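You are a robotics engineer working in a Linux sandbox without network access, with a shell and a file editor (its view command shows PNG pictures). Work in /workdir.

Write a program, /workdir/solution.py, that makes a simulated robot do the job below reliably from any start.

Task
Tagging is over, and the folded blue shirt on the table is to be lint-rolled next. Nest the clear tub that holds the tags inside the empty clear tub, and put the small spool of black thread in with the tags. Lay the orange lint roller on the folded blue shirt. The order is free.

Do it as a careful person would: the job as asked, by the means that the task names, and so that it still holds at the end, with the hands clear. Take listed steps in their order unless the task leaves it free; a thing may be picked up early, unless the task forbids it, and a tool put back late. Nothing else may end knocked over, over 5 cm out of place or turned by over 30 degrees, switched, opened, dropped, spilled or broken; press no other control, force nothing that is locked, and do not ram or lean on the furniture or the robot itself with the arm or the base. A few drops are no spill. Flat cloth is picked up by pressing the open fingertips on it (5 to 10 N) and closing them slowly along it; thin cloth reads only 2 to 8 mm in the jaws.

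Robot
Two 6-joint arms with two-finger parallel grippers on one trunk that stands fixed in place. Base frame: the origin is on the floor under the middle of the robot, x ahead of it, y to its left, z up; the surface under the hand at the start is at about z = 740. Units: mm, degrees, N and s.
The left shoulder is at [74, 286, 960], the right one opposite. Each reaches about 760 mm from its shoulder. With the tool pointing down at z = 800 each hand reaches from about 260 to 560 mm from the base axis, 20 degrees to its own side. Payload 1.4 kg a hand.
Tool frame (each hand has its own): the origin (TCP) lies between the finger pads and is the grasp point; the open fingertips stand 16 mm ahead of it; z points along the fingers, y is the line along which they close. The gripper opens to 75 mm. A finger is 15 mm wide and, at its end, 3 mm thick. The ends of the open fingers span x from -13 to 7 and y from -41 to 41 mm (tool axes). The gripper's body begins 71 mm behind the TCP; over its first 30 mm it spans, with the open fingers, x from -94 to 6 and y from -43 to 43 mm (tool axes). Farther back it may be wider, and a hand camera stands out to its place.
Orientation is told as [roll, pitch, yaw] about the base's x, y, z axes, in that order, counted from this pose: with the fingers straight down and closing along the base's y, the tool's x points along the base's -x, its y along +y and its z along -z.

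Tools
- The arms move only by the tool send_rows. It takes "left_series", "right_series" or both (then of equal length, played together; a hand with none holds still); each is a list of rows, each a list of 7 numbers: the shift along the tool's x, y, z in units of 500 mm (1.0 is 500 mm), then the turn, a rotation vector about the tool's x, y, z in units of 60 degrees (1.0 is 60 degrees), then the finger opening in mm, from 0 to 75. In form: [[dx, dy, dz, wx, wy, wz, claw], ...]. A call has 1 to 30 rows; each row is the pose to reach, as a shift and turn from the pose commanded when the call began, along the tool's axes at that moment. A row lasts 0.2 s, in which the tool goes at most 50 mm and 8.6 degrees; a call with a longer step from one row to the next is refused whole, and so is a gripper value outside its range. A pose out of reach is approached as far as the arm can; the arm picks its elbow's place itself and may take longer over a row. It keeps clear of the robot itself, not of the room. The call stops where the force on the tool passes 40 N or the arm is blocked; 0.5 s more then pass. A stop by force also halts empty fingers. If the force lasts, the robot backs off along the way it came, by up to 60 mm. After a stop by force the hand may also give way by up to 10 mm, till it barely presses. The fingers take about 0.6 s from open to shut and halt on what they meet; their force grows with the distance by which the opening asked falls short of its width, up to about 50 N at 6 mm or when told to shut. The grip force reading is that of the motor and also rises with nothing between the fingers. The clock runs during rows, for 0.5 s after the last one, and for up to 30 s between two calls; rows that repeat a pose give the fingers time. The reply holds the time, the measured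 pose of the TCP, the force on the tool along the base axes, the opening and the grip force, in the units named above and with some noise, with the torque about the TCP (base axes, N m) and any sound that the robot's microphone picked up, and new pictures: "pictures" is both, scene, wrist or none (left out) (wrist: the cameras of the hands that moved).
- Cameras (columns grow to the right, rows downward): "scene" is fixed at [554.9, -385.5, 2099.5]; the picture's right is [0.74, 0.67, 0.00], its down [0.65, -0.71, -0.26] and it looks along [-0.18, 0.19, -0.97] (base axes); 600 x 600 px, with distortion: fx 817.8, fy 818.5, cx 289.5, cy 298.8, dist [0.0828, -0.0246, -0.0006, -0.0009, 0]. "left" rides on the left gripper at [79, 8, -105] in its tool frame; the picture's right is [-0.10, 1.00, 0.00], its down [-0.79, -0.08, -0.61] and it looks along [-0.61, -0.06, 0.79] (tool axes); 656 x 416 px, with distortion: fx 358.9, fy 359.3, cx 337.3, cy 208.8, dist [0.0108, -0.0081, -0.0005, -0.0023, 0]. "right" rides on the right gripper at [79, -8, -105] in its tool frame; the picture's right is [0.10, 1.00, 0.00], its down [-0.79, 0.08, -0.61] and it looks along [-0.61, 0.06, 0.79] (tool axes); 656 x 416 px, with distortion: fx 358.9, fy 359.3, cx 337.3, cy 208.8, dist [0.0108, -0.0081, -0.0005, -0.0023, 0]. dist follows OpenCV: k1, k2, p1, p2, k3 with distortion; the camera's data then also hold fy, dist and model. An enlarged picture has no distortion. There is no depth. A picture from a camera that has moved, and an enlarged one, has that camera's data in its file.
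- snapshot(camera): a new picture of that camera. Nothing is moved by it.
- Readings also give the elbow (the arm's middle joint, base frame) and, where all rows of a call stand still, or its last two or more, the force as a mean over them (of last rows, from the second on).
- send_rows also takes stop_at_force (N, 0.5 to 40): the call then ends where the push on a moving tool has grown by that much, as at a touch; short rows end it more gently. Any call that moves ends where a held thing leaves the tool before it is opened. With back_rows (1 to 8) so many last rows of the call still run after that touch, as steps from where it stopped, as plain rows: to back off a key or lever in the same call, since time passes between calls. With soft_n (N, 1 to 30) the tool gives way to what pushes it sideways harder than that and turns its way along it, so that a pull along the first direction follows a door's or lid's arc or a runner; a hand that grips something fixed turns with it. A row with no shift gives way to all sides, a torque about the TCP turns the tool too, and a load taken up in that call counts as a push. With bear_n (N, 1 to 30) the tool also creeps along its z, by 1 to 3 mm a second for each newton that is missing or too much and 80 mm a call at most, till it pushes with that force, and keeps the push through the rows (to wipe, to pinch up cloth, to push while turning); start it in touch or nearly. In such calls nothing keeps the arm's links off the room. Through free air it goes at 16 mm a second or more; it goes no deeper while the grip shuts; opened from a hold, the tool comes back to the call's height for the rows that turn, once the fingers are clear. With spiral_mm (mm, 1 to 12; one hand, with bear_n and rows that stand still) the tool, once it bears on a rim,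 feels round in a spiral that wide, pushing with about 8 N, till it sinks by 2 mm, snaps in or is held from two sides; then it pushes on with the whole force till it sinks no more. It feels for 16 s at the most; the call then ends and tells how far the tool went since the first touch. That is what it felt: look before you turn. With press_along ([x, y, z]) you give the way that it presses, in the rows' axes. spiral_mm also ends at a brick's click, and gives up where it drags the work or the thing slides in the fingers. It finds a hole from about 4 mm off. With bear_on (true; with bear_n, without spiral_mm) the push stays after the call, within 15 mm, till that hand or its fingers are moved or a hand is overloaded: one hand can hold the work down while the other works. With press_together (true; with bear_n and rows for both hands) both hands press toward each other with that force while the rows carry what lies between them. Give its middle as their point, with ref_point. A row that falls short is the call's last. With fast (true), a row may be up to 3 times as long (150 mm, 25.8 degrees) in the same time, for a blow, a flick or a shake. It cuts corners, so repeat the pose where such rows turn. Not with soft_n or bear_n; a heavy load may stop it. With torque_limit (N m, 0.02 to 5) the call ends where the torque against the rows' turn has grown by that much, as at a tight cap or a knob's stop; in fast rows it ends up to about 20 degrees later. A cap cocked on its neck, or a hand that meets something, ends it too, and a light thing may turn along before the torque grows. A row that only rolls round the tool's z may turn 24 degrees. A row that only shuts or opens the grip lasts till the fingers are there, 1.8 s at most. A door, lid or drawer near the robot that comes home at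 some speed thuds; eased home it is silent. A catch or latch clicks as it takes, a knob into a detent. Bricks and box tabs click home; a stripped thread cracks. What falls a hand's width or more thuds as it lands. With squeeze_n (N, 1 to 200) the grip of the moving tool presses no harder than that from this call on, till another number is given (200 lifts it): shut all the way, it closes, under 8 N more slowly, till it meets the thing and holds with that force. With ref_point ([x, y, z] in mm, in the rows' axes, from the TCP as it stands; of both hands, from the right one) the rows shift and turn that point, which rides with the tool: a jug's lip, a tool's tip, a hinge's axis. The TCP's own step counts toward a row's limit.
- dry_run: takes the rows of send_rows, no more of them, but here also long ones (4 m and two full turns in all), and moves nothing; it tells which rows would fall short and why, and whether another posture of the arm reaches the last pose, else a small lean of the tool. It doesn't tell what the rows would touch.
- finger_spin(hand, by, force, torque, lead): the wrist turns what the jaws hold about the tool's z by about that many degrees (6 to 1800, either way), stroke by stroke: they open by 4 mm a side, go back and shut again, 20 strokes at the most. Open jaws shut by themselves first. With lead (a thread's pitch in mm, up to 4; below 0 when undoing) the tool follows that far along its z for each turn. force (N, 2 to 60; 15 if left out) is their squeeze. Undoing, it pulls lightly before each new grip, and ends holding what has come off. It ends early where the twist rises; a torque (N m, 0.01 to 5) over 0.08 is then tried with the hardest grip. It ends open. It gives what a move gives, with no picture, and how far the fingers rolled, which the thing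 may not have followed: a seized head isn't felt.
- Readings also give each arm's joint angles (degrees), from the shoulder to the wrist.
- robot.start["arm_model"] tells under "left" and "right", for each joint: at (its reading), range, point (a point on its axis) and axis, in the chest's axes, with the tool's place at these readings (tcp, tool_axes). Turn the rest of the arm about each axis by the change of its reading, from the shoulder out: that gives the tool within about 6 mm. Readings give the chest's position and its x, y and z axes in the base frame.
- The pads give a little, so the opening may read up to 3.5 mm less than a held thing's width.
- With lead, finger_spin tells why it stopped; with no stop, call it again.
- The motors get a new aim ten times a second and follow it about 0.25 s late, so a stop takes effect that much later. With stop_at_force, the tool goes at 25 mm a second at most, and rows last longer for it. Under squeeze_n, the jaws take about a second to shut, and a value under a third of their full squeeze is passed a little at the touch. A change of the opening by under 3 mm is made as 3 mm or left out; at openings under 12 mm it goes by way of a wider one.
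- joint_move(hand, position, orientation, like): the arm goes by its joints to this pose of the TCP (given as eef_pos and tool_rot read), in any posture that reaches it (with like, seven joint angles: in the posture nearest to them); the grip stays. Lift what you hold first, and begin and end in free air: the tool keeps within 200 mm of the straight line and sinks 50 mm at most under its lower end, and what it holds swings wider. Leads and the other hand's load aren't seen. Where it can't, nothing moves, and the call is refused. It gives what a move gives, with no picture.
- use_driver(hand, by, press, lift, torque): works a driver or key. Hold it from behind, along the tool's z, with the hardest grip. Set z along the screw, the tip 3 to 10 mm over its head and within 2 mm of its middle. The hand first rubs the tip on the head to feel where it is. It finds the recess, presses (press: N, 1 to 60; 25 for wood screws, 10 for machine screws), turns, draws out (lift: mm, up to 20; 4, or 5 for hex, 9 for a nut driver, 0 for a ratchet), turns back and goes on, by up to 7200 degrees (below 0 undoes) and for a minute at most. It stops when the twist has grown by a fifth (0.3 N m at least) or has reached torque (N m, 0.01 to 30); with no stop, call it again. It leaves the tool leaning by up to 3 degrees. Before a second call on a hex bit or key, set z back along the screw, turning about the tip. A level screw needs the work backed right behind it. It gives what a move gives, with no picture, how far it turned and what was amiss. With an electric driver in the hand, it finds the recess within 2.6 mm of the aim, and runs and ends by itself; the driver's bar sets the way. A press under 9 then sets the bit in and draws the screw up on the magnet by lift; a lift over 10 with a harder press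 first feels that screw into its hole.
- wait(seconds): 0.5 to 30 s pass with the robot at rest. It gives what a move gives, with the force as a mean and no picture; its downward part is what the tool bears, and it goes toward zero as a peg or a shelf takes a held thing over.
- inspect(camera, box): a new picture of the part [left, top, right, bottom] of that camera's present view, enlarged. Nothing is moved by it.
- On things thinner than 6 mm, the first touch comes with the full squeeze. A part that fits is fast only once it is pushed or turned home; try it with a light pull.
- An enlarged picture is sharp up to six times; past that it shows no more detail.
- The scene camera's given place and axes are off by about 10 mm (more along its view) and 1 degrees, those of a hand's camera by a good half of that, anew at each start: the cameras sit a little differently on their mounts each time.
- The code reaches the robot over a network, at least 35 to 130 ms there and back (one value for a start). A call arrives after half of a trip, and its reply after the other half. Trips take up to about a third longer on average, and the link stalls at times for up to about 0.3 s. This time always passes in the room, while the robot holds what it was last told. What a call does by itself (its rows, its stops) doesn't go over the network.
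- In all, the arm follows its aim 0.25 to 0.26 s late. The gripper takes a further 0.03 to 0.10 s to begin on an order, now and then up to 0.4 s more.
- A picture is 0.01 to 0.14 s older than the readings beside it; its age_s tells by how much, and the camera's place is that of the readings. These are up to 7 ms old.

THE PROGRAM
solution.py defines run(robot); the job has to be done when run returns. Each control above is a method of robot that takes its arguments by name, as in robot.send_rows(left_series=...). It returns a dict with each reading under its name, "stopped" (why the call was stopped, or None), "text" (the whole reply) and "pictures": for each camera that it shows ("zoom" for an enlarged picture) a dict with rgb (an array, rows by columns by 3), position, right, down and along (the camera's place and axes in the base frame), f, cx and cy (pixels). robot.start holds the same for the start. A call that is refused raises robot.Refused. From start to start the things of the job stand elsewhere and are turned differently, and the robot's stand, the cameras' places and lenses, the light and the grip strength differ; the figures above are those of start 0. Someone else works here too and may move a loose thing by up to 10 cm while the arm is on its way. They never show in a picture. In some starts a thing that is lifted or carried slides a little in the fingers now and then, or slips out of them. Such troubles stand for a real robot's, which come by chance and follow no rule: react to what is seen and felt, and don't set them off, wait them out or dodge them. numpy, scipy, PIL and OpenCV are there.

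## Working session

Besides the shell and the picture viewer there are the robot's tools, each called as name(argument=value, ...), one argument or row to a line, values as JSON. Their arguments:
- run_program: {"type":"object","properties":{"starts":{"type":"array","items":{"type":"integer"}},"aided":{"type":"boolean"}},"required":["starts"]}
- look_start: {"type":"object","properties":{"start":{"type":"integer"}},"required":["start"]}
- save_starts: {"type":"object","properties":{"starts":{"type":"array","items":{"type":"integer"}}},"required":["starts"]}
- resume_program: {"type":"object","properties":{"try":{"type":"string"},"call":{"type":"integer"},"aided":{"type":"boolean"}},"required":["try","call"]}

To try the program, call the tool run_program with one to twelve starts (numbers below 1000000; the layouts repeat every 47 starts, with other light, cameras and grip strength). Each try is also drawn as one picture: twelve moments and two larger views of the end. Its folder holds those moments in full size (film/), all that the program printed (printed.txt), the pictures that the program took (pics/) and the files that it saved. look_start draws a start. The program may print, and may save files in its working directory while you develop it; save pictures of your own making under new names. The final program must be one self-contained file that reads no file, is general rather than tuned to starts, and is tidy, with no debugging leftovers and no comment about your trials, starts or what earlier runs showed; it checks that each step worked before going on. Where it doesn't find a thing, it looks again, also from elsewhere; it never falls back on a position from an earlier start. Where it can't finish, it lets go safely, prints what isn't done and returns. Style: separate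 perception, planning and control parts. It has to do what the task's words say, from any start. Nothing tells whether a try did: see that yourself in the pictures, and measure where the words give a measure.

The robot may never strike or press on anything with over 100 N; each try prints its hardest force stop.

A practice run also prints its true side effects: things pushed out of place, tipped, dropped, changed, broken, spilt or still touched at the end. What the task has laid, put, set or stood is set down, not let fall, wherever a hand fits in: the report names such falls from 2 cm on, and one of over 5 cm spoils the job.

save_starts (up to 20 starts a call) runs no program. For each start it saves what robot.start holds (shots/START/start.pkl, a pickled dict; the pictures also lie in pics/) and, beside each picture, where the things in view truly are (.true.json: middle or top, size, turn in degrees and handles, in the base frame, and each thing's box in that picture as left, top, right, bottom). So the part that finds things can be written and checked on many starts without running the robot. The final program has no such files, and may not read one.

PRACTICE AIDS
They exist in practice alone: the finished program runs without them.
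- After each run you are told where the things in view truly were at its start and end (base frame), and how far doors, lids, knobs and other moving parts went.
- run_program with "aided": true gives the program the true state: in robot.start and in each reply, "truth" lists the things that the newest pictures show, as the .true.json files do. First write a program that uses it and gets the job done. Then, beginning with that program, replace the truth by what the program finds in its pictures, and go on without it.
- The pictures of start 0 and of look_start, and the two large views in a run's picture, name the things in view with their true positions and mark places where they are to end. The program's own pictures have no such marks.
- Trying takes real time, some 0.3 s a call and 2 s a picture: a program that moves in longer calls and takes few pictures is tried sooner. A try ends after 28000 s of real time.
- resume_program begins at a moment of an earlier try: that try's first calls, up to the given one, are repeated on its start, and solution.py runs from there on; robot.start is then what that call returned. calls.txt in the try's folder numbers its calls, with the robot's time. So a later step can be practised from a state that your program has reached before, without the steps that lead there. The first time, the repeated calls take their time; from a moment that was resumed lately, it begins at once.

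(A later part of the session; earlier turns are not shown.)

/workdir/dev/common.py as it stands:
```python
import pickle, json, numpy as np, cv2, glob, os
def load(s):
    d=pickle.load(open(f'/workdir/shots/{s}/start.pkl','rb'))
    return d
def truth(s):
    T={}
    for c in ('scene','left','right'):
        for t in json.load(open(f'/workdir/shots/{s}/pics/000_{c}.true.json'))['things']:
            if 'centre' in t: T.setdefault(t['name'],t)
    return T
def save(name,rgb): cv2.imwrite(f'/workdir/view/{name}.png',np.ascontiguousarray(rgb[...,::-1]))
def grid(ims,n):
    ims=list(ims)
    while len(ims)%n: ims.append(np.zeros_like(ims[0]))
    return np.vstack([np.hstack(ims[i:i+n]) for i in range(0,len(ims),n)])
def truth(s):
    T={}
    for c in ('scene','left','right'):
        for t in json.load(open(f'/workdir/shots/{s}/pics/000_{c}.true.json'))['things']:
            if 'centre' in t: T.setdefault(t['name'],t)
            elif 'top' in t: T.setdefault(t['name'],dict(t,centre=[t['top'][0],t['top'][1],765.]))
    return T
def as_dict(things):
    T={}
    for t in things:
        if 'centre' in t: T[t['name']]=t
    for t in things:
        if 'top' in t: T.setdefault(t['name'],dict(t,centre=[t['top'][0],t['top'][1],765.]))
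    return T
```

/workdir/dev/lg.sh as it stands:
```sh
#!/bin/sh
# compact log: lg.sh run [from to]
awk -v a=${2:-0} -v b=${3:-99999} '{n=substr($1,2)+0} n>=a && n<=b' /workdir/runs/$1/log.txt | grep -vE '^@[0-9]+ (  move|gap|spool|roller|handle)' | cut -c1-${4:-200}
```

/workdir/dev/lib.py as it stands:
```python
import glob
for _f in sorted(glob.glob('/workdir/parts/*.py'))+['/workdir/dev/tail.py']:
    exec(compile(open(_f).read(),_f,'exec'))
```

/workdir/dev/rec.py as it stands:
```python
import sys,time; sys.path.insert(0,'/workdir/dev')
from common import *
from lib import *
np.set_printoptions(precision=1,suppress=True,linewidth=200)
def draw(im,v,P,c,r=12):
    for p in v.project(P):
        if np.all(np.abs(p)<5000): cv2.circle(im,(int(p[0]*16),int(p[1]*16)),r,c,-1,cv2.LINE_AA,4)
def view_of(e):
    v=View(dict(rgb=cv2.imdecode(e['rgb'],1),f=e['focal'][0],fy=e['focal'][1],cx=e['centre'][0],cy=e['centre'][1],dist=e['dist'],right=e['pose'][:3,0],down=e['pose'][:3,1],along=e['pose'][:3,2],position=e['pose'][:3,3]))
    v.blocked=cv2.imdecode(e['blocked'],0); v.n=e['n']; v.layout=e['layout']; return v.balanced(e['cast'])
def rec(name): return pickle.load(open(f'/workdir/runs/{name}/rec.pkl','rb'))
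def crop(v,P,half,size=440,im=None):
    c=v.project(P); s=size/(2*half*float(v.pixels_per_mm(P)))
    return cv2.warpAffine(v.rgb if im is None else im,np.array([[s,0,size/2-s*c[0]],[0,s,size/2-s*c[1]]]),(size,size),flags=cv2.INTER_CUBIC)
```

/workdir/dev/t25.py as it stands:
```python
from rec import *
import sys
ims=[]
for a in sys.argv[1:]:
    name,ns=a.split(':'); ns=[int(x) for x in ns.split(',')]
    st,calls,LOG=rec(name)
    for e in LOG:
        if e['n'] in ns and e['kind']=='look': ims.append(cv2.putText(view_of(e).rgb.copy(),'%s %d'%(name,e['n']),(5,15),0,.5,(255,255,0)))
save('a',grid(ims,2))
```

```bash
cd /workdir; cat parts/10_camera.py parts/20_map.py
```

```text
# ======================================================================================
# Perception: pictures
# ======================================================================================

class View:
    """A picture with the lens and the pose of the camera that took it."""

    def __init__(self, picture):
        self.rgb = np.asarray(picture["rgb"])
        self.height, self.width = self.rgb.shape[:2]
        self.focal = np.array([picture["f"], picture.get("fy", picture["f"])], float)
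        self.centre = np.array([picture["cx"], picture["cy"]], float)
        self.dist = np.array(picture.get("dist", np.zeros(5)), float)
        axes = np.array([picture["right"], picture["down"], picture["along"]], float).T
        self.read_pose = make_pose(Rotation.from_matrix(axes).as_matrix(), picture["position"])
        self.pose, self.located = self.read_pose, False
        self.blocked = np.zeros((self.height, self.width), np.uint8)
        self.log_rgb = np.log(self.rgb.astype(np.float32) + 8.0)

    def pixels(self, local):
        """Pixels of points given in the camera's own axes."""
        depth = np.maximum(local[..., 2], 1e-3)
        x, y = np.clip(local[..., 0] / depth, -1.6, 1.6), np.clip(local[..., 1] / depth, -1.6, 1.6)
        k1, k2, p1, p2, k3 = self.dist
        r2 = np.minimum(x * x + y * y, 1.6)
        gain = 1 + r2 * (k1 + r2 * (k2 + r2 * k3))
        u = x * gain + 2 * p1 * x * y + p2 * (r2 + 2 * x * x)
        v = y * gain + 2 * p2 * x * y + p1 * (r2 + 2 * y * y)
        return np.stack([u, v], axis=-1) * self.focal + self.centre

    def project(self, points, pose=None):
        return self.pixels(transform(inverse(self.pose if pose is None else pose), points))

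    def rays(self, pixels):
        """Directions, in the camera's own axes, that these pixels look along."""
        pixels = np.asarray(pixels, float)
        flat = (pixels - self.centre) / self.focal
        for _ in range(6):
            local = np.concatenate([flat, np.ones_like(flat[..., :1])], axis=-1)
            flat = flat + (pixels - self.pixels(local)) / self.focal
        return np.concatenate([flat, np.ones_like(flat[..., :1])], axis=-1)

    def on_level(self, pixels, z):
        rays = self.rays(pixels) @ self.pose[:3, :3].T
        return self.pose[:3, 3] + rays * ((z - self.pose[2, 3]) / np.minimum(rays[..., 2:], -1e-3))

    def pixels_per_mm(self, points):
        return self.focal[0] / np.maximum(transform(inverse(self.pose), points)[..., 2], 1.0)

    def sees(self, pixels, border=2):
        u, v = pixels[..., 0], pixels[..., 1]
        inside = (u > border) & (v > border) & (u < self.width - 1 - border) & (v < self.height - 1 - border)
        return inside & (sample(self.blocked, pixels) == 0)

    def in_frame(self, frame):
        """The same view, with its pose told in that frame."""
        view = copy.copy(self)
        view.pose = inverse(frame) @ self.pose
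        return view

    def balanced(self, cast):
        self.log_rgb = self.log_rgb - np.asarray(cast, np.float32)
        return self

    def whiteness(self):
        """Blue over red: high on white and clear plastic, low on wood, and little changed by shade."""
        return self.log_rgb[..., 2] - self.log_rgb[..., 0]

    def lightness(self):
        return self.log_rgb[..., :2].mean(axis=2)

    def paleness(self):
        """The weakest colour channel: high only on white."""
        return self.log_rgb.min(axis=2)

    def redness(self):
        return np.ascontiguousarray(self.log_rgb[..., 0])

    def blueness(self):
        """Clear plastic raises this over any background but white."""
        return np.ascontiguousarray(self.log_rgb[..., 2])


def stitch(pictures):
    """One large view from enlarged parts of the same camera's picture."""
    parts = [View(picture) for picture in pictures]
    focal = np.mean([part.focal[0] for part in parts])
    spans = np.array([part.rays([[0, 0], [part.width - 1, part.height - 1]])[:, :2] * focal for part in parts])
    low, high = np.floor(spans[:, 0].min(axis=0)), np.ceil(spans[:, 1].max(axis=0))
    size = tuple(int(value) for value in high - low + 1)
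    total, weights = np.zeros(size[::-1] + (3,), np.float32), np.zeros(size[::-1], np.float32)
    for part in parts:
        scale = focal / part.focal[0]
        warp = np.hstack([scale * np.eye(2), (-scale * part.centre - low)[:, None]])
        inside = np.pad(np.ones((part.height - 4, part.width - 4), np.uint8), 2)
        weight = cv2.warpAffine(cv2.distanceTransform(inside, cv2.DIST_L1, 3), warp, size)
        total += weight[..., None] * cv2.warpAffine(part.rgb.astype(np.float32), warp, size, flags=cv2.INTER_CUBIC)
        weights += weight
    rgb = np.clip(total / np.maximum(weights, 1e-6)[..., None], 0, 255).astype(np.uint8)
    whole = View(dict(pictures[0], rgb=rgb, f=focal, cx=-low[0], cy=-low[1]))
    whole.blocked[weights < 0.5] = 1
    return whole


def sample(image, pixels):
    shape = pixels.shape[:-1]
    flat = np.asarray(pixels, np.float32).reshape(-1, 2)
    count = len(flat)
    flat = np.concatenate([flat, np.zeros((-count % 512 or 512, 2), np.float32)]).reshape(-1, 512, 2)
    values = cv2.remap(image, flat, None, cv2.INTER_LINEAR, borderMode=cv2.BORDER_REPLICATE)
    return values.reshape((-1,) + image.shape[2:])[:count].reshape(shape + image.shape[2:])


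def blur(image, sigma):
    return cv2.GaussianBlur(image, (0, 0), sigma) if sigma > 0.3 else image


def masked_blur(image, mask, sigma):
    weight = mask.astype(np.float32)
    return blur(image * weight, sigma) / np.maximum(blur(weight, sigma), 1e-3)


def disc(radius):
    size = 2 * int(round(radius)) + 1
    return cv2.getStructuringElement(cv2.MORPH_ELLIPSE, (size, size))


class Grid:
    """A level raster over the table: columns run along x, rows along y."""

    def __init__(self, low, high, step):
        self.low, self.step = np.asarray(low, float), step
        self.columns, self.rows = np.ceil((np.asarray(high) - self.low) / step).astype(int)

    def points(self, z):
        x, y = np.meshgrid(np.arange(self.columns), np.arange(self.rows))
        return np.stack([x * self.step + self.low[0], y * self.step + self.low[1], np.full(x.shape, z)], axis=-1)

    def cells(self, points):
        return (np.asarray(points)[..., :2] - self.low) / self.step

    def place(self, cells):
        return np.asarray(cells) * self.step + self.low

    def render(self, view, image, z):
        """The image as seen from straight above on the level z, and where the view shows that level."""
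        pixels = view.project(self.points(z))
        return sample(image, pixels), view.sees(pixels)


# ======================================================================================
# Perception: the table's grain as a map that tells where a hand camera truly is
# ======================================================================================

WOOD = np.array([5.15, 4.93, 4.47])     # the table's log colour under neutral light
WOOD_WHITENESS = -0.42                  # wood stays below this


def colour_cast(view):
    """What to take off a camera's log colours so that the table, the warmest large area in view, gets its own."""
    colours = blur(view.log_rgb, 1.0)[::3, ::3][view.blocked[::3, ::3] == 0]
    colours = colours[colours[:, 0] > 4.0]
    white = colours[:, 2] - colours[:, 0]
    usual = np.percentile(white, 15)
    for _ in range(5):
        usual = np.median(white[np.abs(white - usual) < 0.15])
    wood = colours[np.abs(white - usual) < 0.15]
    return np.median(wood[:, 0]) + np.median(wood - wood[:, :1], axis=0) - WOOD


def wood_mask(view):
    colour = blur(view.log_rgb, 1.0)
    white, green = colour[..., 2] - colour[..., 0], colour[..., 1] - colour[..., 0]
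    wood = ((white < WOOD_WHITENESS) & (green < -0.02) & (green > 0.85 * white)).astype(np.uint8)
    wood = cv2.morphologyEx(wood, cv2.MORPH_CLOSE, disc(2))
    return (cv2.morphologyEx(wood, cv2.MORPH_OPEN, disc(2)) > 0) & (view.blocked == 0)


def grain(lightness, mask, fine):
    """Detail of the size `fine` (in cells), freed of shade and brought to an even contrast."""
    detail = masked_blur(lightness, mask, fine) - masked_blur(lightness, mask, 3.5 * fine)
    contrast = np.sqrt(masked_blur(detail * detail, mask, 7 * fine) + 0.008 ** 2)
    return np.where(mask, detail / contrast, 0.0).astype(np.float32)


def moved_camera(pose, step):
    """The camera pose after a shift and a turn about its own centre, both in base axes."""
    return make_pose(turn(step[3:]) @ pose[:3, :3], pose[:3, 3] + step[:3])


def table_flow(points, centre):
    """How points seen on the table shift with each of the six steps of `moved_camera`."""
    rays = points - centre
    motion = np.zeros(points.shape[:-1] + (3, 6))
    motion[..., :3] = np.eye(3)
    for axis in range(3):
        motion[..., 3 + axis] = np.cross(np.eye(3)[axis], rays)
    return motion[..., :2, :] - (rays[..., :2] / rays[..., 2:])[..., None] * motion[..., 2:, :]


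class TableMap:
    """The bare table as the scene camera shows it, laid out flat."""

    LOW, HIGH = np.array([-150.0, -950.0]), np.array([1150.0, 1050.0])
    RANGE = 340.0

    def __init__(self, view):
        self.grid = Grid(self.LOW, self.HIGH, 1.0)
        scale = view.focal[0] / (view.pose[2, 3] - TABLE_Z)
        layers = np.dstack([blur(view.lightness(), 0.4 * scale), wood_mask(view).astype(np.float32)])
        layers, seen = self.grid.render(view, layers, TABLE_Z)
        self.lightness = np.ascontiguousarray(layers[..., 0])
        self.wood = seen & (layers[..., 1] > 0.99)

    def _window(self, low, high, step=1):
        low = np.clip(np.floor(low), self.LOW, self.HIGH - 20)
        high = np.clip(np.ceil(high), low + 20, self.HIGH)
        (x0, y0), (x1, y1) = (low - self.LOW).astype(int), (high - self.LOW).astype(int)
        return Grid(low, high, float(step)), np.s_[y0:y1:step, x0:x1:step]

    def _layer(self, low, high, step, fine):
        grid, window = self._window(low, high, step)
        full = np.s_[window[0].start:window[0].stop, window[1].start:window[1].stop]
        wood = self.wood[full]
        lightness = masked_blur(self.lightness[full], wood, 0.5 * (step - 1))[::step, ::step]
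        return grid, grain(lightness, wood[::step, ::step], fine), wood[::step, ::step]

    def _extent(self, view, usable):
        rows, columns = np.nonzero(usable[::8, ::8])
        points = view.on_level(8.0 * np.stack([columns, rows], axis=1), TABLE_Z)[:, :2]
        points = points[np.linalg.norm(points - view.pose[:2, 3], axis=1) < self.RANGE]
        return (points.min(axis=0), points.max(axis=0)) if len(points) > 100 else None

    def _seen_grain(self, view, usable, grid, fine):
        scale = view.focal[0] / (1.25 * (view.pose[2, 3] - TABLE_Z))
        layers = np.dstack([masked_blur(view.lightness(), usable, 0.45 * grid.step * scale),
                            usable.astype(np.float32)])
        layers, seen = grid.render(view, layers, TABLE_Z)
        near = np.linalg.norm(grid.points(0.0)[..., :2] - view.pose[:2, 3], axis=-1) < self.RANGE
        mask = seen & near & (layers[..., 1] > 0.99)
        return grain(layers[..., 0], mask, fine), mask

    def _coarse_steps(self, view, usable, extent, count=3):
        """The likeliest camera steps: those under which most patches of the picture agree with the map."""
        size, reach, step = 24, 58, 2
        pad = (reach + size) * step
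        grid, known, _ = self._layer(extent[0] - pad, extent[1] + pad, step, 0.7)
        seen, mask = self._seen_grain(view, usable, grid, 0.7)
        padded = np.pad(known, reach)
        centres, scores = [], []
        for row, column in itertools.product(range(0, grid.rows - size, 18), range(0, grid.columns - size, 18)):
            patch = np.s_[row:row + size, column:column + size]
            if mask[patch].mean() > 0.45:
                around = padded[row:row + size + 2 * reach, column:column + size + 2 * reach]
                scores.append(cv2.matchTemplate(around, seen[patch], cv2.TM_CCORR) / size ** 2)
                centres.append([*grid.place([column + size / 2, row + size / 2]), TABLE_Z])
        if len(centres) < 5:
            return []
        scores = [np.maximum(cv2.dilate(score, disc(1)), 0.0) ** 2 for score in scores]
        flow = table_flow(np.array(centres), view.pose[:3, 3]) / step
        common = flow.mean(axis=0)
        half, angles, found = 42, rad(np.arange(-8.0, 8.1, 2.0)), []
        for bend in itertools.product((-14.0, 0.0, 14.0), angles, angles, rad(np.arange(-9.0, 9.1, 1.5))):
            offsets = np.rint((flow - common)[:, :, 2:] @ bend).astype(int).clip(half - reach, reach - half)
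            total = sum(score[reach + dy - half:reach + dy + half + 1, reach + dx - half:reach + dx + half + 1]
                        for score, (dx, dy) in zip(scores, offsets))
            _, best, _, peak = cv2.minMaxLoc(total)
            found.append((best, np.array(peak) - half, np.array(bend)))
        steps, peaks = [], []
        for _, peak, bend in sorted(found, key=lambda item: -item[0]):
            if len(steps) < count and all(np.linalg.norm(peak - other) > 4 for other in peaks):
                peaks.append(peak)
                steps.append(np.concatenate([(peak - common[:, 2:] @ bend) * step, bend]))
        return steps

    def _align(self, view, usable, extent, stages):
        """Moves the view's pose till its grain lies on the map's; gives their agreement."""
        agreement = 0.0
        for step, fine, rounds in stages:
            grid, known, wood = self._layer(extent[0] - 40, extent[1] + 40, step, fine)
            slope = np.dstack(np.gradient(known, step)[::-1])
            inner = cv2.erode(wood.astype(np.uint8), disc(2)) > 0
            points = grid.points(TABLE_Z)
            for _ in range(rounds):
                seen, mask = self._seen_grain(view, usable, grid, fine)
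                both = inner & (cv2.erode(mask.astype(np.uint8), disc(2)) > 0)
                if both.sum() * step ** 2 < 5000:
                    return 0.0
                alike = masked_blur(seen * known, both, 10.0 / step)
                weight = np.clip(alike[both], 0.0, 1.0) + 0.1
                own_slope = np.dstack(np.gradient(seen, step)[::-1])[both]
                flow = table_flow(points[both], view.pose[:3, 3])
                ours, theirs = (np.einsum("ni,nij->nj", part, flow) for part in (own_slope, slope[both]))
                mean = (ours + theirs) / 2
                normal = (mean * weight[:, None]).T @ mean
                change = 1.4 * np.linalg.solve(normal + 1e-6 * np.diag(np.diag(normal)),
                                               (mean * weight[:, None]).T @ (seen - known)[both])
                view.pose = moved_camera(view.pose, change)
                agreement = float(np.corrcoef(seen[both], known[both])[0, 1])
                if np.abs(flow @ change).mean() < 0.04 * step:
                    break
        return agreement

    def locate(self, view, trusted, hidden=()):
        """Sets the true pose of a hand camera's view, from its present pose as a guess; tells if that worked."""
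        guess = view.pose
        covered = np.zeros_like(view.blocked)
        for body in hidden:
            fill_hull(view, covered, body)
        usable = wood_mask(view) & (cv2.dilate(covered, disc(5)) == 0)
        extent = self._extent(view, usable)
        if extent is None:
            return False
        rough, exact = [(3, 1.0, 6), (2, 0.8, 8)], [(1, 1.0, 6)]
        tries = [(self._align(view, usable, extent, rough), view.pose)] if trusted else []
        if not tries or tries[0][0] < 0.55:
            view.pose = guess
            for step in self._coarse_steps(view, usable, extent):
                view.pose = moved_camera(guess, step)
                tries.append((self._align(view, usable, extent, rough), view.pose))
                if tries[-1][0] > 0.55:
                    break
        agreement, view.pose = max(tries, key=lambda item: item[0], default=(0.0, guess))
        self._align(view, usable, extent, exact)
        view.agreement = agreement  # dev
        view.located = agreement > 0.6 or (agreement > 0.4 and trusted and is_near(view.pose, guess, 8.0, 1.5))
        if not view.located:
            view.pose = guess
        return view.located
```

```bash
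cd /workdir; cat parts/25_fit.py parts/28_hand.py; grep -h ' look ' runs/01[01]*/log.txt | awk '{print $3,$4,$5,$6,$7,$8,$9}' | tr -d '[]' | awk '{d=sqrt($3*$3+$4*$4+$5*$5); printf "%s %s d=%.1f a=%s n=%s | ", $1,$2,d,$6,$7; if (NR%5==0) print ""}'
```

```text
# ======================================================================================
# Perception: fitting the edges of a known shape
# ======================================================================================

@dataclass
class Edges:
    """Points on a thing's edges, each with the edge's direction and the way to its paler side."""
    points: np.ndarray
    along: np.ndarray
    paler: np.ndarray

    @staticmethod
    def join(parts):
        return Edges(*(np.concatenate([getattr(part, name) for part in parts])
                       for name in ("points", "along", "paler")))

    def part(self, index):
        return Edges(self.points[index], self.along[index], self.paler[index])

    def moved(self, pose):
        return Edges(transform(pose, self.points), self.along @ pose[:3, :3].T, self.paler @ pose[:3, :3].T)


@dataclass
class Fit:
    pose: np.ndarray
    share: float = 0.0      # of the edge points in view, the share that lies on an edge of the picture
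    in_view: float = 0.0    # the share of the edge points that is in view


ON_TABLE = np.eye(6)[:, [0, 1, 5]]
UPRIGHT = np.eye(6)[:, [0, 1, 2, 5]]
FREE = np.eye(6)


def rounded_outline(half_x, half_y, radius, z, count):
    """Evenly spaced points of a rounded rectangle, with their outward normals."""
    core = np.array([half_x - radius, half_y - radius])
    angles = np.concatenate([np.linspace(k, k + 1, 24) for k in range(4)]) * np.pi / 2
    corners = np.repeat(core * [[1, 1], [-1, 1], [-1, -1], [1, -1]], 24, axis=0)
    path = corners + radius * np.stack([np.cos(angles), np.sin(angles)], axis=1)
    path, angles = np.vstack([path, path[:1]]), np.append(angles, 2 * np.pi)
    length = np.concatenate([[0.0], np.cumsum(np.linalg.norm(np.diff(path, axis=0), axis=1) + 1e-9)])
    at = (np.arange(count) + 0.5) / count * length[-1]
    angles = np.interp(at, length, angles)
    points = np.stack([np.interp(at, length, path[:, 0]), np.interp(at, length, path[:, 1]), np.full(count, z)], axis=1)
    return points, np.stack([np.cos(angles), np.sin(angles), np.zeros(count)], axis=1)


def ring_edges(ring, count, pale_inside):
    points, outward = rounded_outline(*ring, count)
    return Edges(points, np.cross(UP, outward), -outward if pale_inside else outward)


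def project_edges(view, edges, pose):
    """Pixels of the edge points, and their normals in the picture, pointing to the paler side."""
    pixels = view.project(transform(pose, edges.points))
    along = unit(view.project(transform(pose, edges.points + edges.along)) - pixels)
    paler = view.project(transform(pose, edges.points + edges.paler)) - pixels
    normals = np.stack([-along[:, 1], along[:, 0]], axis=1)
    return pixels, normals * np.sign(np.sum(normals * paler, axis=1))[:, None]


def find_edges(view, image, edges, pose, reach_mm, least):
    """For each edge point, how far along its normal the picture grows paler, and how sharply."""
    pixels, normals = project_edges(view, edges, pose)
    scale = view.pixels_per_mm(transform(pose, edges.points))
    reach = np.maximum(reach_mm * scale, 2.0)
    offsets = reach[:, None] * np.linspace(-1, 1, 21)
    sideways = np.stack([-normals[:, 1], normals[:, 0]], axis=1)[:, None]
    spots = pixels[:, None] + offsets[..., None] * normals[:, None]
    half = np.clip(0.6 * scale, 1.0, 2.0)[:, None, None] * normals[:, None]
    rise = np.mean([sample(image, spots + side * sideways + half) - sample(image, spots + side * sideways - half)
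                    for side in (-2.0, 0.0, 2.0)], axis=0)
    peaks = (rise[:, 1:-1] >= rise[:, :-2]) & (rise[:, 1:-1] > rise[:, 2:])
    liking = np.where(peaks, np.minimum(rise[:, 1:-1], 4 * least), 0.0) * (1 - 0.6 * np.linspace(-0.9, 0.9, 19) ** 2)
    index, best = np.arange(len(pixels)), 1 + np.argmax(liking, axis=1)
    before, at, after = (rise[index, best + k] for k in (-1, 0, 1))
    between = np.clip(0.5 * (after - before) / np.maximum(2 * at - before - after, 1e-6), -0.5, 0.5)
    visible = view.sees(pixels, 4) & view.sees(spots[:, 0]) & view.sees(spots[:, -1])
    found = visible & (liking.max(axis=1) > 0) & (at > least)
    return pixels, normals, offsets[index, best] + between * reach / 10, reach, visible, found


def stepped(pose, step):
    return make_pose(turn(step[3:]) @ pose[:3, :3], pose[:3, 3] + step[:3])


def fit_edges(view, image, shape, pose, freedom=ON_TABLE, reaches=(4.0, 3.0, 2.0, 1.5, 1.5), least=0.05):
    """Moves the pose till the edges of `shape(pose)` lie on the image's.

    The columns of `freedom` are the steps that it may take; the shorter one is, the more it is held back.
    """
    steps = freedom.T * [1.0, 1.0, 1.0, 0.01, 0.01, 0.01]
    total = np.zeros(len(steps))
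    for reach_mm in reaches:
        edges = shape(pose)
        pixels, normals, offsets, reach, _, found = find_edges(view, image, edges, pose, reach_mm, least)
        if found.sum() < 12:
            return Fit(pose)
        motions = [view.project(transform(stepped(pose, step), edges.points)) - pixels for step in steps]
        slopes = np.sum(np.array(motions) * normals, axis=2).T[found]
        change, weight = np.zeros(len(steps)), np.ones(len(slopes))
        for _ in range(4):
            weighted = slopes * weight[:, None]
            change = np.linalg.solve(weighted.T @ slopes + 0.05 * np.eye(len(steps)),
                                     weighted.T @ offsets[found] - 0.05 * total)
            weight = 1 / (1 + ((offsets[found] - slopes @ change) / (0.25 * reach[found])) ** 2) ** 1.5
        pose, total = stepped(pose, change @ steps), total + change
    _, _, offsets, reach, visible, found = find_edges(view, image, shape(pose), pose, 1.5, least)
    close = found & (np.abs(offsets) < 0.6 * reach)
    return Fit(pose, close.sum() / max(visible.sum(), 1), visible.mean())


def edge_evidence(view, image, edges, poses, blur_px, cap):
    """For many poses at once: the mean capped rise of the image across the edges."""
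    smooth = blur(image, blur_px)
    rises = np.dstack(np.gradient(smooth)[::-1]) * (2.5 * blur_px)
    scores = []
    for chunk in np.array_split(np.asarray(poses), max(1, len(poses) * len(edges.points) // 150000)):
        local = inverse(view.pose) @ chunk
        at, ahead, paler = (view.pixels(points @ local[:, :3, :3].transpose(0, 2, 1) + local[:, None, :3, 3])
                            for points in (edges.points, edges.points + edges.along, edges.points + edges.paler))
        normals = unit((ahead - at)[..., ::-1] * [-1, 1])
        normals *= np.sign(np.sum(normals * (paler - at), axis=-1, keepdims=True))
        rise = np.clip(np.sum(sample(rises, at) * normals, axis=-1) / cap, -0.5, 1.0)
        visible = view.sees(at)
        scores.append((rise * visible).sum(axis=1) / np.maximum(visible.sum(axis=1), 0.3 * len(edges.points)))
    return np.concatenate(scores)


def poses_around(pose, shifts, turns=((0.0, 0.0, 0.0),)):
    """The pose with every combination of the given shifts and turns about its own origin."""
    shifts = np.asarray(shifts, float)
    poses = np.tile(np.eye(4), (len(turns), len(shifts), 1, 1))
    poses[:, :, :3, :3] = (turn(np.asarray(turns, float)) @ pose[:3, :3])[:, None]
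    poses[:, :, :3, 3] = pose[:3, 3] + shifts
    return poses.reshape(-1, 4, 4)


def lattice(*axes):
    """All points of a lattice; each axis is given as (half range, step)."""
    values = [np.arange(-int(half / step), int(half / step) + 1) * step for half, step in axes]
    return np.array(list(itertools.product(*values)), float)


# ======================================================================================
# Perception: the hand in its own camera
# ======================================================================================

# A finger, in tool axes: its back as (thickness, z) at x = 7, and the far edge of its pad as (x, z).
FINGER_BACK = np.array([[1.8, 15.0], [2.8, 10.0], [4.2, 3.0], [5.6, -5.0], [8.0, -13.0], [12.0, -23.0],
                        [16.5, -35.0], [20.5, -45.0], [22.7, -51.0], [23.0, -57.0]])
FINGER_PAD = np.array([[5.0, 17.0], [-5.0, 16.7], [-8.5, 15.3], [-18.0, 3.5], [-25.5, -9.0], [-32.0, -20.0],
                       [-37.0, -31.0]])
WIDE_OPEN = 75.0


def finger_lines(gap, side):
    back = np.stack([np.full(len(FINGER_BACK), 7.0), side * (gap / 2 + FINGER_BACK[:, 0]), FINGER_BACK[:, 1]], axis=1)
    pad = np.stack([FINGER_PAD[:, 0], np.full(len(FINGER_PAD), side * gap / 2), FINGER_PAD[:, 1]], axis=1)
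    return back, pad


def line_edges(corners, paler, spacing):
    parts = []
    for start, end in zip(corners[:-1], corners[1:]):
        count = max(1, int(round(np.linalg.norm(end - start) / spacing)))
        points = start + (np.arange(count)[:, None] + 0.5) / count * (end - start)
        parts.append(Edges(points, np.tile(unit(end - start), (count, 1)), np.tile(paler, (count, 1))))
    return Edges.join(parts)


def open_finger_edges():
    parts = []
    for side in (-1, 1):
        back, pad = finger_lines(WIDE_OPEN, side)
        parts += [line_edges(back[:-1], [0.0, side, 0.0], 1.5), line_edges(pad[:-1], [0.0, -side, 0.0], 1.5)]
    return Edges.join(parts)


def find_open_fingers(view, told_tool):
    """Where the tool truly is, for the view's pose, as its open fingers show."""
    edges, image = open_finger_edges(), view.redness()
    along = view.pose[:3, :3]
    poses = poses_around(told_tool, lattice((14, 1.0), (14, 1.0), (22, 2.0)) @ along.T)
    best = poses[np.argmax(edge_evidence(view, image, edges.part(np.s_[::3]), poses, 2.5, 0.5))]
    return fit_edges(view, blur(image, 0.7), lambda _: edges, best, FREE[:, :3], (2.0, 1.5, 1.0, 1.0), 0.12)


def fill_hull(view, mask, points):
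    local = transform(inverse(view.pose), points)
    pixels = view.pixels(local[local[:, 2] > 15.0])
    if len(pixels) >= 3:
        cv2.fillConvexPoly(mask, cv2.convexHull(np.rint(pixels).astype(np.int32)), 1)


def block_body(view, points):
    """Marks what a body with these corner points hides."""
    mask = np.zeros_like(view.blocked)
    fill_hull(view, mask, points)
    view.blocked |= cv2.dilate(mask, disc(5))


def block_fingers(view, tool, gap):
    """Marks what the fingers and the gripper's body hide."""
    mask = np.zeros_like(view.blocked)
    for side in (-1, 1):
        back, pad = finger_lines(gap, side)
        pad = np.vstack([pad, [[-60.0, side * gap / 2, -60.0]]])
        for top, bottom in ((18.0, -5.1), (4.0, -23.1), (-8.0, -61.0)):
            part = np.vstack([back, pad, back * [1, 0, 1] + [0, side * gap / 2, 0]])
            fill_hull(view, mask, transform(tool, part[(part[:, 2] <= top) & (part[:, 2] >= bottom)]))
    body = [(x, y, z) for x in (7.0, -90.0) for y in (-gap / 2 - 24, gap / 2 + 24) for z in (-58.0, -80.0)]
    fill_hull(view, mask, transform(tool, body))
    fill_hull(view, mask, transform(tool, [(x, y, z) for x in (7.0, -90.0) for y in (-45, 45) for z in (-58.0, -80.0)]))
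    view.blocked |= cv2.dilate(mask, disc(5))

left 0.86 d=3.0 a=2.70 n=1 | right 0.76 d=6.0 a=1.76 n=1 | right 0.86 d=4.9 a=0.80 n=1 | right 0.77 d=2.0 a=0.21 n=1 | right 0.71 d=1.4 a=0.39 n=1 | 
right 0.90 d=1.2 a=0.12 n=1 | left 0.86 d=8.3 a=1.23 n=2 | left 0.86 d=0.7 a=0.52 n=3 | left 0.73 d=1.9 a=0.13 n=3 | left 0.00 d=0.0 a=0.00 n=3 | 
left 0.62 d=5.1 a=0.70 n=3 | right 0.75 d=3.3 a=0.49 n=2 | right 0.69 d=2.2 a=0.38 n=3 | right 0.83 d=3.6 a=0.42 n=4 | right 0.82 d=1.0 a=0.65 n=5 | 
left 0.82 d=4.2 a=0.67 n=4 | left 0.85 d=1.0 a=0.19 n=5 | left 0.82 d=2.0 a=0.32 n=5 | left 0.84 d=2.3 a=0.86 n=5 | left 0.83 d=2.6 a=0.05 n=5 | 
right 0.89 d=3.0 a=0.53 n=5 | right 0.83 d=0.9 a=0.09 n=5 | right 0.82 d=2.0 a=0.24 n=5 | right 0.73 d=2.7 a=0.30 n=5 | right 0.64 d=1.9 a=0.30 n=5 | 
right 0.83 d=2.5 a=0.39 n=5 | right 0.82 d=1.2 a=0.26 n=5 | left 0.82 d=1.8 a=0.31 n=5 | left 0.84 d=0.8 a=0.26 n=5 | left 0.81 d=2.0 a=0.31 n=5 | 
left 0.84 d=1.7 a=0.56 n=5 | left 0.83 d=2.2 a=0.07 n=5 | left 0.67 d=10.2 a=4.4 n=1 | right 0.79 d=22.8 a=2.98 n=1 | left 0.75 d=13.2 a=2.54 n=2 | 
left 0.65 d=1.3 a=0.23 n=3 | left 0.80 d=1.3 a=0.23 n=3 | left 0.92 d=0.9 a=0.91 n=3 | left 0.84 d=2.1 a=0.31 n=4 | left 0.76 d=1.1 a=0.17 n=5 | 
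left 0.76 d=1.1 a=0.48 n=5 | left 0.68 d=2.6 a=0.68 n=5 | left 0.74 d=4.1 a=0.42 n=5 | left 0.84 d=7.5 a=0.46 n=5 | left 0.72 d=1.5 a=0.18 n=5 | 
left 0.65 d=1.0 a=0.20 n=5 | left 0.73 d=7.6 a=1.56 n=1 | right 0.00 d=0.0 a=0.00 n=1 | left 0.80 d=2.6 a=1.17 n=2 | left 0.72 d=0.8 a=0.20 n=3 | 
left 0.84 d=0.8 a=0.19 n=3 | left 0.90 d=2.5 a=0.32 n=3 | left 0.74 d=4.8 a=0.61 n=4 | left 0.69 d=0.7 a=0.08 n=5 | left 0.77 d=1.9 a=0.50 n=5 | 
left 0.72 d=0.5 a=0.19 n=5 | left 0.80 d=2.3 a=0.59 n=5 | left 0.78 d=0.2 a=0.04 n=5 | left 0.69 d=1.3 a=0.26 n=5 | left 0.70 d=1.4 a=0.33 n=5 | 
left 0.63 d=0.7 a=0.25 n=5 | left 0.73 d=3.9 a=0.75 n=5 | left 0.73 d=0.6 a=0.25 n=5 | left 0.66 d=1.6 a=0.14 n=5 | left 0.85 d=5.5 a=2.94 n=1 | 
right 0.76 d=5.8 a=1.51 n=1 | right 0.85 d=5.5 a=0.84 n=1 | right 0.80 d=2.3 a=0.20 n=1 | right 0.75 d=1.9 a=0.20 n=1 | right 0.92 d=2.4 a=0.08 n=1 | 
left 0.86 d=6.9 a=1.31 n=2 | left 0.85 d=1.7 a=0.28 n=3 | left 0.73 d=1.8 a=0.26 n=3 | left 0.00 d=0.0 a=0.00 n=3 | left 0.77 d=3.9 a=0.87 n=3 | 
left 0.59 d=2.1 a=0.25 n=3 | right 0.89 d=2.5 a=0.68 n=2 | right 0.84 d=0.5 a=0.06 n=3 | right 0.82 d=2.8 a=0.17 n=3 | left 0.87 d=5.3 a=1.98 n=1 | 
right 0.80 d=8.2 a=5.5 n=1 | right 0.93 d=7.5 a=0.11 n=2 | right 0.88 d=1.8 a=0.23 n=3 | right 0.90 d=1.4 a=0.38 n=3 | right 0.86 d=7.2 a=0.65 n=3 | 
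left 0.84 d=3.4 a=0.77 n=2 | left 0.81 d=1.1 a=0.07 n=3 | left 0.75 d=1.2 a=0.11 n=3 | left 0.74 d=2.7 a=0.51 n=3 | left 0.89 d=3.0 a=0.35 n=3 | 
left 0.88 d=2.1 a=0.23 n=3 | left 0.85 d=5.5 a=0.74 n=4 | left 0.74 d=3.5 a=0.42 n=5 | left 0.53 d=2.2 a=0.52 n=5 | right 0.79 d=9.5 a=2.70 n=4 | 
right 0.67 d=17.1 a=2.11 n=5 | right 0.77 d=5.3 a=0.16 n=5 | right 0.73 d=3.5 a=0.37 n=5 | right 0.71 d=3.4 a=0.16 n=5 | left 0.85 d=13.4 a=4.1 n=1 | 
right 0.82 d=7.4 a=1.60 n=1 | right 0.85 d=2.9 a=0.56 n=2 | right 0.78 d=0.5 a=0.12 n=3 | right 0.79 d=1.4 a=0.13 n=3 | right 0.90 d=2.3 a=0.42 n=3 | 
left None d=0.0 a=0.00 n=2 | left 0.00 d=0.0 a=0.00 n=3 | right 0.91 d=2.7 a=1.11 n=4 | right 0.76 d=1.6 a=0.17 n=5 | right 0.71 d=2.7 a=0.29 n=5 | 
right 0.90 d=4.4 a=1.67 n=5 | right 0.92 d=3.0 a=1.76 n=5 | right 0.75 d=2.8 a=0.29 n=5 | right 0.69 d=1.3 a=0.35 n=5 | right 0.89 d=3.0 a=1.45 n=5 | 
right 0.91 d=3.2 a=0.31 n=5 | right 0.80 d=0.8 a=0.18 n=5 | right 0.90 d=3.7 a=0.80 n=5 | right 0.84 d=1.9 a=0.09 n=5 | right 0.76 d=2.4 a=0.29 n=5 | 
left 0.73 d=5.6 a=1.57 n=1 | right 0.00 d=0.0 a=0.00 n=1 | left 0.76 d=2.4 a=1.20 n=2 | left 0.63 d=1.0 a=0.17 n=3 | left 0.77 d=1.4 a=0.22 n=3 | 
left 0.89 d=1.1 a=0.09 n=3 | left 0.73 d=5.5 a=0.72 n=4 | left 0.69 d=0.9 a=0.14 n=5 | left 0.22 d=0.0 a=0.00 n=5 | left 0.81 d=3.3 a=0.61 n=5 | 
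left 0.79 d=0.5 a=0.14 n=5 | left 0.67 d=1.0 a=0.14 n=5 | left 0.75 d=3.8 a=0.74 n=5 | left 0.82 d=2.1 a=0.31 n=5 | left 0.79 d=0.3 a=0.12 n=5 | 
left 0.66 d=1.2 a=0.22 n=5 | left 0.77 d=1.8 a=0.15 n=5 | left 0.79 d=1.7 a=0.21 n=5 | left 0.62 d=2.1 a=0.24 n=5 | left 0.73 d=3.4 a=0.73 n=5 | 
left 0.74 d=1.2 a=0.24 n=5 | left 0.68 d=1.3 a=0.28 n=5 | 
```

```bash
cd /workdir; dev/lg.sh 011_start3 0 999 170 | sed -n 1,200p | grep -vE 'tubs|pair|height|platform'; echo ------; dev/lg.sh 011_start14 0 999 170 | grep -vE ' tubs|pair|height|platform'
```

```text
@11 look left 0.73 [-1.9 -2.8 4.4] 1.57 1
@11 look right 0.00 [0.0 0.0 0.0] 0.00 1
@11 layout {tag tub: [360.6 195.9 740.0], empty tub: [171.0 471.0 740.0], spool: [466.9 72.1 761.3], roller: [541.6 400.1 740.0], shirt: ([657.9 42.1] True)} (False False
@11 plan spool left Move False 0.00 28.0 tilt 0.00 [458.9 63.7 767.3] [357.5 191.0 769.3] (838.0 839.0 839.0)
@13 look left 0.76 [2.4 0.4 -0.2] 1.20 2
@13 confirm spool [0.3 -0.1 0.0] 0.12 0.82 1.00
@16 look left 0.63 [0.4 0.9 -0.0] 0.17 3
@16 confirm spool [0.0 0.1 0.0] 0.07 0.84 1.00
@22 look left 0.77 [0.3 0.6 -1.2] 0.22 3
@23 lookout [0.0 0.0 0.0]
@24 look left 0.89 [-0.3 0.1 1.1] 0.09 3
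@24 confirm tag tub [0.6 0.8 0.0] 0.50 0.96 0.50
@29 down [-1.7 0.7 -2.2] 24.4 (-1.50 -0.50 1.30)
@42 layout {tag tub: [360.6 195.9 740.0], empty tub: [171.0 471.0 740.0], spool: [359.5 196.8 769.3], roller: [541.6 400.1 740.0], shirt: ([658.0 42.0] True)} (True False
@42 plan empty tub left Slide False 4.7 5.5 tilt 13.0 [232.4 486.7 796.8] [205.0 497.5 740.0] (796.0 796.0)
@44 look left 0.73 [5.2 -1.8 -0.5] 0.72 4
@44 confirm empty tub [0.1 0.5 0.0] 0.00 0.97 0.54
@47 look left 0.69 [0.7 -0.5 -0.0] 0.14 5
@47 confirm empty tub [-0.1 -0.5 0.0] 0.00 0.88 0.58
@53 look left 0.22 [0.0 0.0 0.0] 0.00 5
@53 confirm empty tub [-6.7 8.6 0.0] 0.50 0.64 0.46
@66 layout {empty tub: [204.0 500.1 740.0], tag tub: [360.6 195.9 740.0], spool: [359.5 196.8 769.3], roller: [541.6 400.1 740.0], shirt: ([658.0 42.0] True)} (True False
@66 plan tag tub left Nesting False 0.00 5.5 tilt 13.0 [410.6 222.7 796.8] [206.5 498.0 756.0] (866.0 867.0 867.0 868.0 868.0 868.0)
@68 look left 0.81 [3.2 0.1 0.7] 0.61 5
@68 confirm tag tub [0.7 0.1 0.0] 0.00 0.96 0.33
@71 look left 0.79 [0.1 0.4 -0.2] 0.14 5
@71 confirm tag tub [0.0 0.0 0.0] 0.50 0.95 0.35
@77 look left 0.67 [-0.4 0.2 -0.9] 0.14 5
@77 held [0.1 0.3 0.1] [-2.9 1.8 1.1] 0.72 0.42
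@78 lookout [90.0 120.0 0.0]
@81 look left 0.75 [2.9 -0.1 -2.4] 0.74 5
@81 held [0.2 -0.3 0.1] [-4.1 3.0 1.1] 0.79 0.42
@81 confirm empty tub [1.8 -0.1 0.0] 0.50 0.15 0.04
@84 down [-1.0 -1.4 -1.5] 4.6 (-1.20 1.20 3.1)
@88 TROUBLE the empty tub isn't seen where it was
@97 layout {empty tub: [204.0 500.1 740.0], tag tub: [362.6 196.5 740.0], spool: [360.6 198.3 769.3], roller: [541.6 400.1 740.0], shirt: ([657.9 42.1] True)} (True False
@97 plan tag tub left Nesting False 0.17 5.5 tilt 15.2 [412.4 223.4 797.4] [206.5 498.0 756.0] (867.0 868.0 868.0 868.0 868.0 868.0)
@99 look left 0.82 [1.5 0.8 1.2] 0.31 5
@99 confirm tag tub [0.7 0.1 0.0] 0.00 0.96 0.33
@102 look left 0.79 [-0.2 0.2 0.1] 0.12 5
@102 confirm tag tub [0.0 0.0 0.0] 0.00 0.95 0.33
@110 look left 0.66 [0.1 0.2 -1.2] 0.22 5
@110 held [0.2 0.5 0.7] [0.1 -1.0 0.1] 0.79 0.43
@111 lookout [-30.0 60.0 0.0]
@114 look left 0.77 [1.6 0.8 -0.2] 0.15 5
@114 held [-0.3 1.5 0.5] [7.9 -0.3 -0.6] 0.77 0.46
@114 confirm empty tub [0.8 7.6 0.0] 0.50 0.00 0.00
@116 look left 0.79 [-0.8 1.5 -0.4] 0.21 5
@116 held [-0.3 1.5 0.8] [8.1 -0.5 -0.8] 0.77 0.46
@119 down [-0.2 2.6 0.2] 4.4 (0.80 0.00 2.30)
@120 look left 0.62 [0.9 -1.9 0.2] 0.24 5
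@120 held [-0.3 1.5 1.2] [8.2 -0.5 -0.9] 0.72 0.46
@120 seated True [0.9 1.5 0.3] 0.54
@133 layout {empty tub: [207.4 503.2 740.0], tag tub: [207.4 503.2 756.0], spool: [207.1 507.0 785.3], roller: [541.6 400.1 740.0], shirt: ([658.0 42.0] True)} (True True
@133 plan roller left Move False 2.26 26.0 tilt 40.0 [490.3 461.8 771.6] [633.2 -31.7 744.0] (804.0 804.0 804.0 804.0 804.0 804.0 804.0)
@135 look left 0.73 [-2.5 -2.1 -1.1] 0.73 5
@135 confirm roller [0.2 -0.8 0.0] 0.10 0.94 0.43
@138 look left 0.74 [-0.7 1.0 -0.0] 0.24 5
@138 confirm roller [0.5 -0.3 0.0] 0.44 1.00 0.22
@146 look left 0.68 [-0.3 0.0 -1.3] 0.28 5
@151 down [0.0 -2.2 2.9] 25.8 (-4.5 0.40 2.30)
@152 down [1.7 -0.8 1.1] 25.8 (-3.0 1.40 1.80)
@165 layout {empty tub: [207.4 503.2 740.0], tag tub: [207.4 503.2 756.0], spool: [207.1 507.0 785.3], roller: [629.9 -21.8 740.0], shirt: ([658.2 42.0] True)} (True True
------
@11 look left 0.85 [-9.0 -9.6 2.6] 4.1 1
@11 look right 0.82 [3.8 2.2 6.0] 1.60 1
@11 layout {tag tub: [449.9 -126.8 740.0], empty tub: [548.7 174.8 740.0], spool: [517.5 -263.2 761.3], roller: [738.3 -177.2 740.0], shirt: ([538.4 -549.0] True)} (False
@11 plan spool right Move False 0.00 28.0 tilt 0.00 [544.1 -280.7 767.3] [478.0 -142.5 769.3] (838.0 839.0 839.0)
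@13 look right 0.85 [1.0 -2.5 1.2] 0.56 2
@13 confirm spool [1.2 -0.8 0.0] 0.07 0.91 1.00
@16 look right 0.78 [-0.1 -0.5 -0.2] 0.12 3
@16 confirm spool [0.0 0.3 0.0] 0.06 0.93 1.00
@23 look right 0.79 [0.0 0.2 -1.4] 0.13 3
@24 lookout [-30.0 -30.0 0.0]
@27 look right 0.90 [-1.7 1.4 0.7] 0.42 3
@27 confirm tag tub [-0.0 -1.0 0.0] 0.00 0.96 0.62
@30 down [-0.7 0.6 -2.3] 24.4 (1.70 1.60 0.90)
@43 layout {tag tub: [449.9 -126.8 740.0], empty tub: [548.7 174.8 740.0], spool: [449.2 -128.8 769.3], roller: [738.3 -177.2 740.0], shirt: ([538.4 -549.0] True)} (True 
@43 plan tag tub left Nesting False 7.8 5.5 tilt 41.7 [389.5 -136.2 796.1] [575.5 159.5 756.0] (866.0 867.0 867.0 867.0 867.0 867.0 867.0)
@45 look left None [0.0 0.0 0.0] 0.00 2
@45 confirm tag tub [-3.0 2.0 0.0] 1.50 0.71 0.42
@48 look left 0.00 [0.0 0.0 0.0] 0.00 3
@48 confirm tag tub [-1.5 -0.4 0.0] 0.50 0.56 0.58
@51 TROUBLE the tag tub isn't seen where it was
@60 layout {tag tub: [449.9 -126.8 740.0], empty tub: [548.7 174.8 740.0], spool: [449.2 -128.8 769.3], roller: [738.3 -177.2 740.0], shirt: ([538.4 -549.0] True)} (True 
@60 plan tag tub right Nesting False 8.4 5.5 tilt 41.7 [440.4 -81.3 796.1] [575.5 159.5 756.0] (866.0 867.0 867.0 867.0 867.0 867.0 867.0)
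@62 look right 0.91 [-1.6 -2.2 0.4] 1.11 4
@62 confirm tag tub [-0.0 -0.5 0.0] 0.00 0.93 0.62
@65 look right 0.76 [-0.4 -1.2 1.0] 0.17 5
@65 confirm tag tub [-1.0 0.0 0.0] 0.00 0.89 0.77
@71 look right 0.71 [-1.7 2.0 -0.4] 0.29 5
@71 held [1.5 -0.4 -0.2] [-0.1 -0.3 -0.1] 0.78 0.56
@72 lookout [30.0 -60.0 0.0]
@75 look right 0.90 [2.4 -2.9 -2.2] 1.67 5
@75 held [1.8 -0.4 -0.1] [-1.2 -0.6 0.4] 0.73 0.56
@75 confirm empty tub [4.0 -7.5 0.0] 1.00 0.32 0.08
@79 down [-0.8 -0.4 -1.6] 4.8 (-0.70 0.30 2.10)
@83 TROUBLE the empty tub isn't seen where it was
@92 layout {tag tub: [447.9 -126.8 740.0], empty tub: [555.2 171.3 740.0], spool: [448.4 -129.0 769.3], roller: [738.3 -177.2 740.0], shirt: ([538.4 -549.0] True)} (True 
@92 plan tag tub right Nesting False 8.1 5.5 tilt 41.7 [452.3 -81.6 796.1] [582.0 156.0 756.0] (866.0 867.0 867.0 867.0 867.0 867.0)
@94 look right 0.92 [0.7 -2.8 -0.7] 1.76 5
@94 confirm tag tub [0.0 1.0 0.0] 1.00 0.78 0.56
@97 look right 0.75 [-1.2 -0.1 2.5] 0.29 5
@97 confirm tag tub [-0.5 -0.5 0.0] 0.00 0.83 0.69
@103 look right 0.69 [-0.9 0.9 -0.4] 0.35 5
@103 held [1.1 -0.0 -0.3] [0.4 -0.9 -0.5] 0.87 0.50
@104 lookout [30.0 -60.0 0.0]
@107 look right 0.89 [1.8 -1.3 -2.0] 1.45 5
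@107 held [1.3 0.0 -0.4] [0.0 -1.0 -0.6] 0.80 0.50
@107 confirm empty tub [3.3 -12.1 0.0] 0.00 0.92 0.25
@109 look right 0.91 [1.8 -2.6 0.6] 0.31 5
@109 held [1.7 0.0 -0.7] [0.2 -0.8 -0.7] 0.75 0.50
@113 down [0.4 0.9 0.1] 4.4 (2.60 0.40 1.80)
@114 look right 0.80 [0.1 0.7 0.4] 0.18 5
@114 held [1.7 -0.2 -1.2] [0.1 -1.1 -1.1] 0.80 0.51
@114 seated True [0.3 1.1 -0.5] 0.57
@127 layout {empty tub: [558.2 162.8 740.0], tag tub: [558.2 162.8 756.0], spool: [561.5 164.3 785.3], roller: [738.3 -177.2 740.0], shirt: ([538.4 -549.0] True)} (True T
@127 plan roller right Move False 3.4 26.0 tilt 45.3 [743.8 -104.5 775.8] [464.8 -591.5 744.0] (808.0 808.0 808.0 808.0 808.0 808.0 808.0 808.0)
@129 look right 0.90 [-2.1 -0.9 2.9] 0.80 5
@129 confirm roller [14.7 8.5 0.0] 6.0 0.00 0.00
@132 look right 0.84 [-0.3 1.3 -1.3] 0.09 5
@132 confirm roller [7.4 9.0 0.0] 5.8 0.71 0.19
@138 look right 0.76 [0.3 0.1 -2.4] 0.29 5
@142 down [-0.8 -0.3 0.8] 26.3 (-1.50 0.40 2.80)
@155 layout {empty tub: [558.2 162.8 740.0], tag tub: [558.2 162.8 756.0], spool: [561.5 164.3 785.3], roller: [426.7 -572.8 740.0], shirt: ([538.5 -549.3] True)} (True T
```

```bash
cd /workdir/dev; python3 t25.py 011_start3:77,81,114 011_start14:45,48,71,75,107; python3 - <<'E'
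from rec import *
st,calls,LOG=rec('011_start14')
for i in list(range(66,80))+list(range(100,114)):
    n,k,r=calls[i]
    print(i+1,n,{a:(len(b) if 'series' in a else b) for a,b in k.items() if a not in('like',)}, r.get('stopped'), r.get('right_eef_pos'), r.get('right_tool_rot'), r.get('right_ft_force'), r.get('right_finger_gap'))
E
```

```text
67 send_rows {'right_series': 3} None [400.4, -62.7, 811.2] [-17.0, -38.4, 11.3] [-3.0, -1.9, 1.4] 29.6
68 send_rows {'right_series': 4} None [415.8, -66.2, 792.0] [-17.2, -38.3, 11.3] [-3.3, -2.6, 0.9] 29.6
69 send_rows {'right_series': 1, 'squeeze_n': 25.0} None [417.5, -64.9, 792.4] [-16.7, -38.6, 11.0] [-1.0, -1.6, 1.1] 4.4
70 send_rows {'right_series': 4} None [414.9, -68.1, 821.6] [-17.2, -38.0, 11.3] [0.0, -0.8, -2.4] 4.4
71 snapshot {'camera': 'right'} None None None None None
72 send_rows {'right_series': 21} None [506.4, 116.3, 862.7] [-17.4, -39.5, 118.3] [-7.5, -5.8, -1.4] 4.4
73 dry_run {'right_series': 1} None None None None None
74 send_rows {'right_series': 4} None [532.8, 53.5, 851.4] [-15.6, -39.5, 117.2] [1.2, 1.8, -2.4] 4.8
75 snapshot {'camera': 'right'} None None None None None
76 send_rows {'right_series': 20} None [412.1, -69.5, 859.6] [-14.1, -38.6, 10.4] [-2.3, -2.0, 0.9] 4.8
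77 send_rows {'right_series': 3} None [411.6, -69.0, 833.5] [-14.2, -38.3, 10.5] [0.6, 0.5, 1.2] 4.8
78 send_rows {'right_series': 2} None [414.4, -67.9, 835.2] [-13.9, -39.1, 10.1] [0.0, 0.2, -2.3] 4.8
79 send_rows {'right_series': 6} None [413.2, -68.7, 792.4] [-14.4, -38.9, 10.7] [-0.7, 0.3, 2.1] 4.8
80 send_rows {'right_series': 1} None [413.3, -68.8, 792.0] [-14.5, -39.1, 10.7] [0.0, 0.8, 2.4] 29.6
101 send_rows {'right_series': 1, 'squeeze_n': 25.0} None [429.1, -63.4, 793.8] [-17.1, -38.9, 13.2] [-2.9, -2.4, 1.5] 4.4
102 send_rows {'right_series': 4} None [425.1, -65.2, 822.3] [-17.1, -38.3, 12.8] [0.9, -0.1, -3.2] 4.4
103 snapshot {'camera': 'right'} None None None None None
104 send_rows {'right_series': 20} None [504.9, 131.7, 865.2] [-18.1, -40.1, 115.4] [-6.6, -3.9, -0.7] 4.4
105 dry_run {'right_series': 1} None None None None None
106 send_rows {'right_series': 4} None [533.8, 69.0, 859.1] [-17.2, -40.0, 114.5] [7.7, 3.9, -0.9] 4.4
107 snapshot {'camera': 'right'} None None None None None
108 send_rows {'right_series': 6} None [508.1, 120.9, 864.9] [-17.9, -41.4, 115.5] [7.1, 4.1, 1.3] 4.4
109 snapshot {'camera': 'right'} None None None None None
110 send_rows {'right_series': 2} None [505.9, 123.6, 849.0] [-17.9, -41.5, 115.8] [6.8, 4.9, 0.8] 4.4
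111 send_rows {'right_series': 2} None [507.1, 123.1, 849.5] [-17.7, -41.4, 115.7] [-7.9, -6.3, -0.4] 4.4
112 send_rows {'right_series': 2} None [509.3, 125.9, 855.0] [-18.6, -41.8, 116.0] [-1.0, -0.9, -0.6] 4.4
113 send_rows {'right_series': 6} None [510.1, 126.8, 815.0] [-19.0, -41.4, 116.4] [2.6, 0.4, 1.8] 4.4
114 snapshot {'camera': 'right'} None None None None None
```

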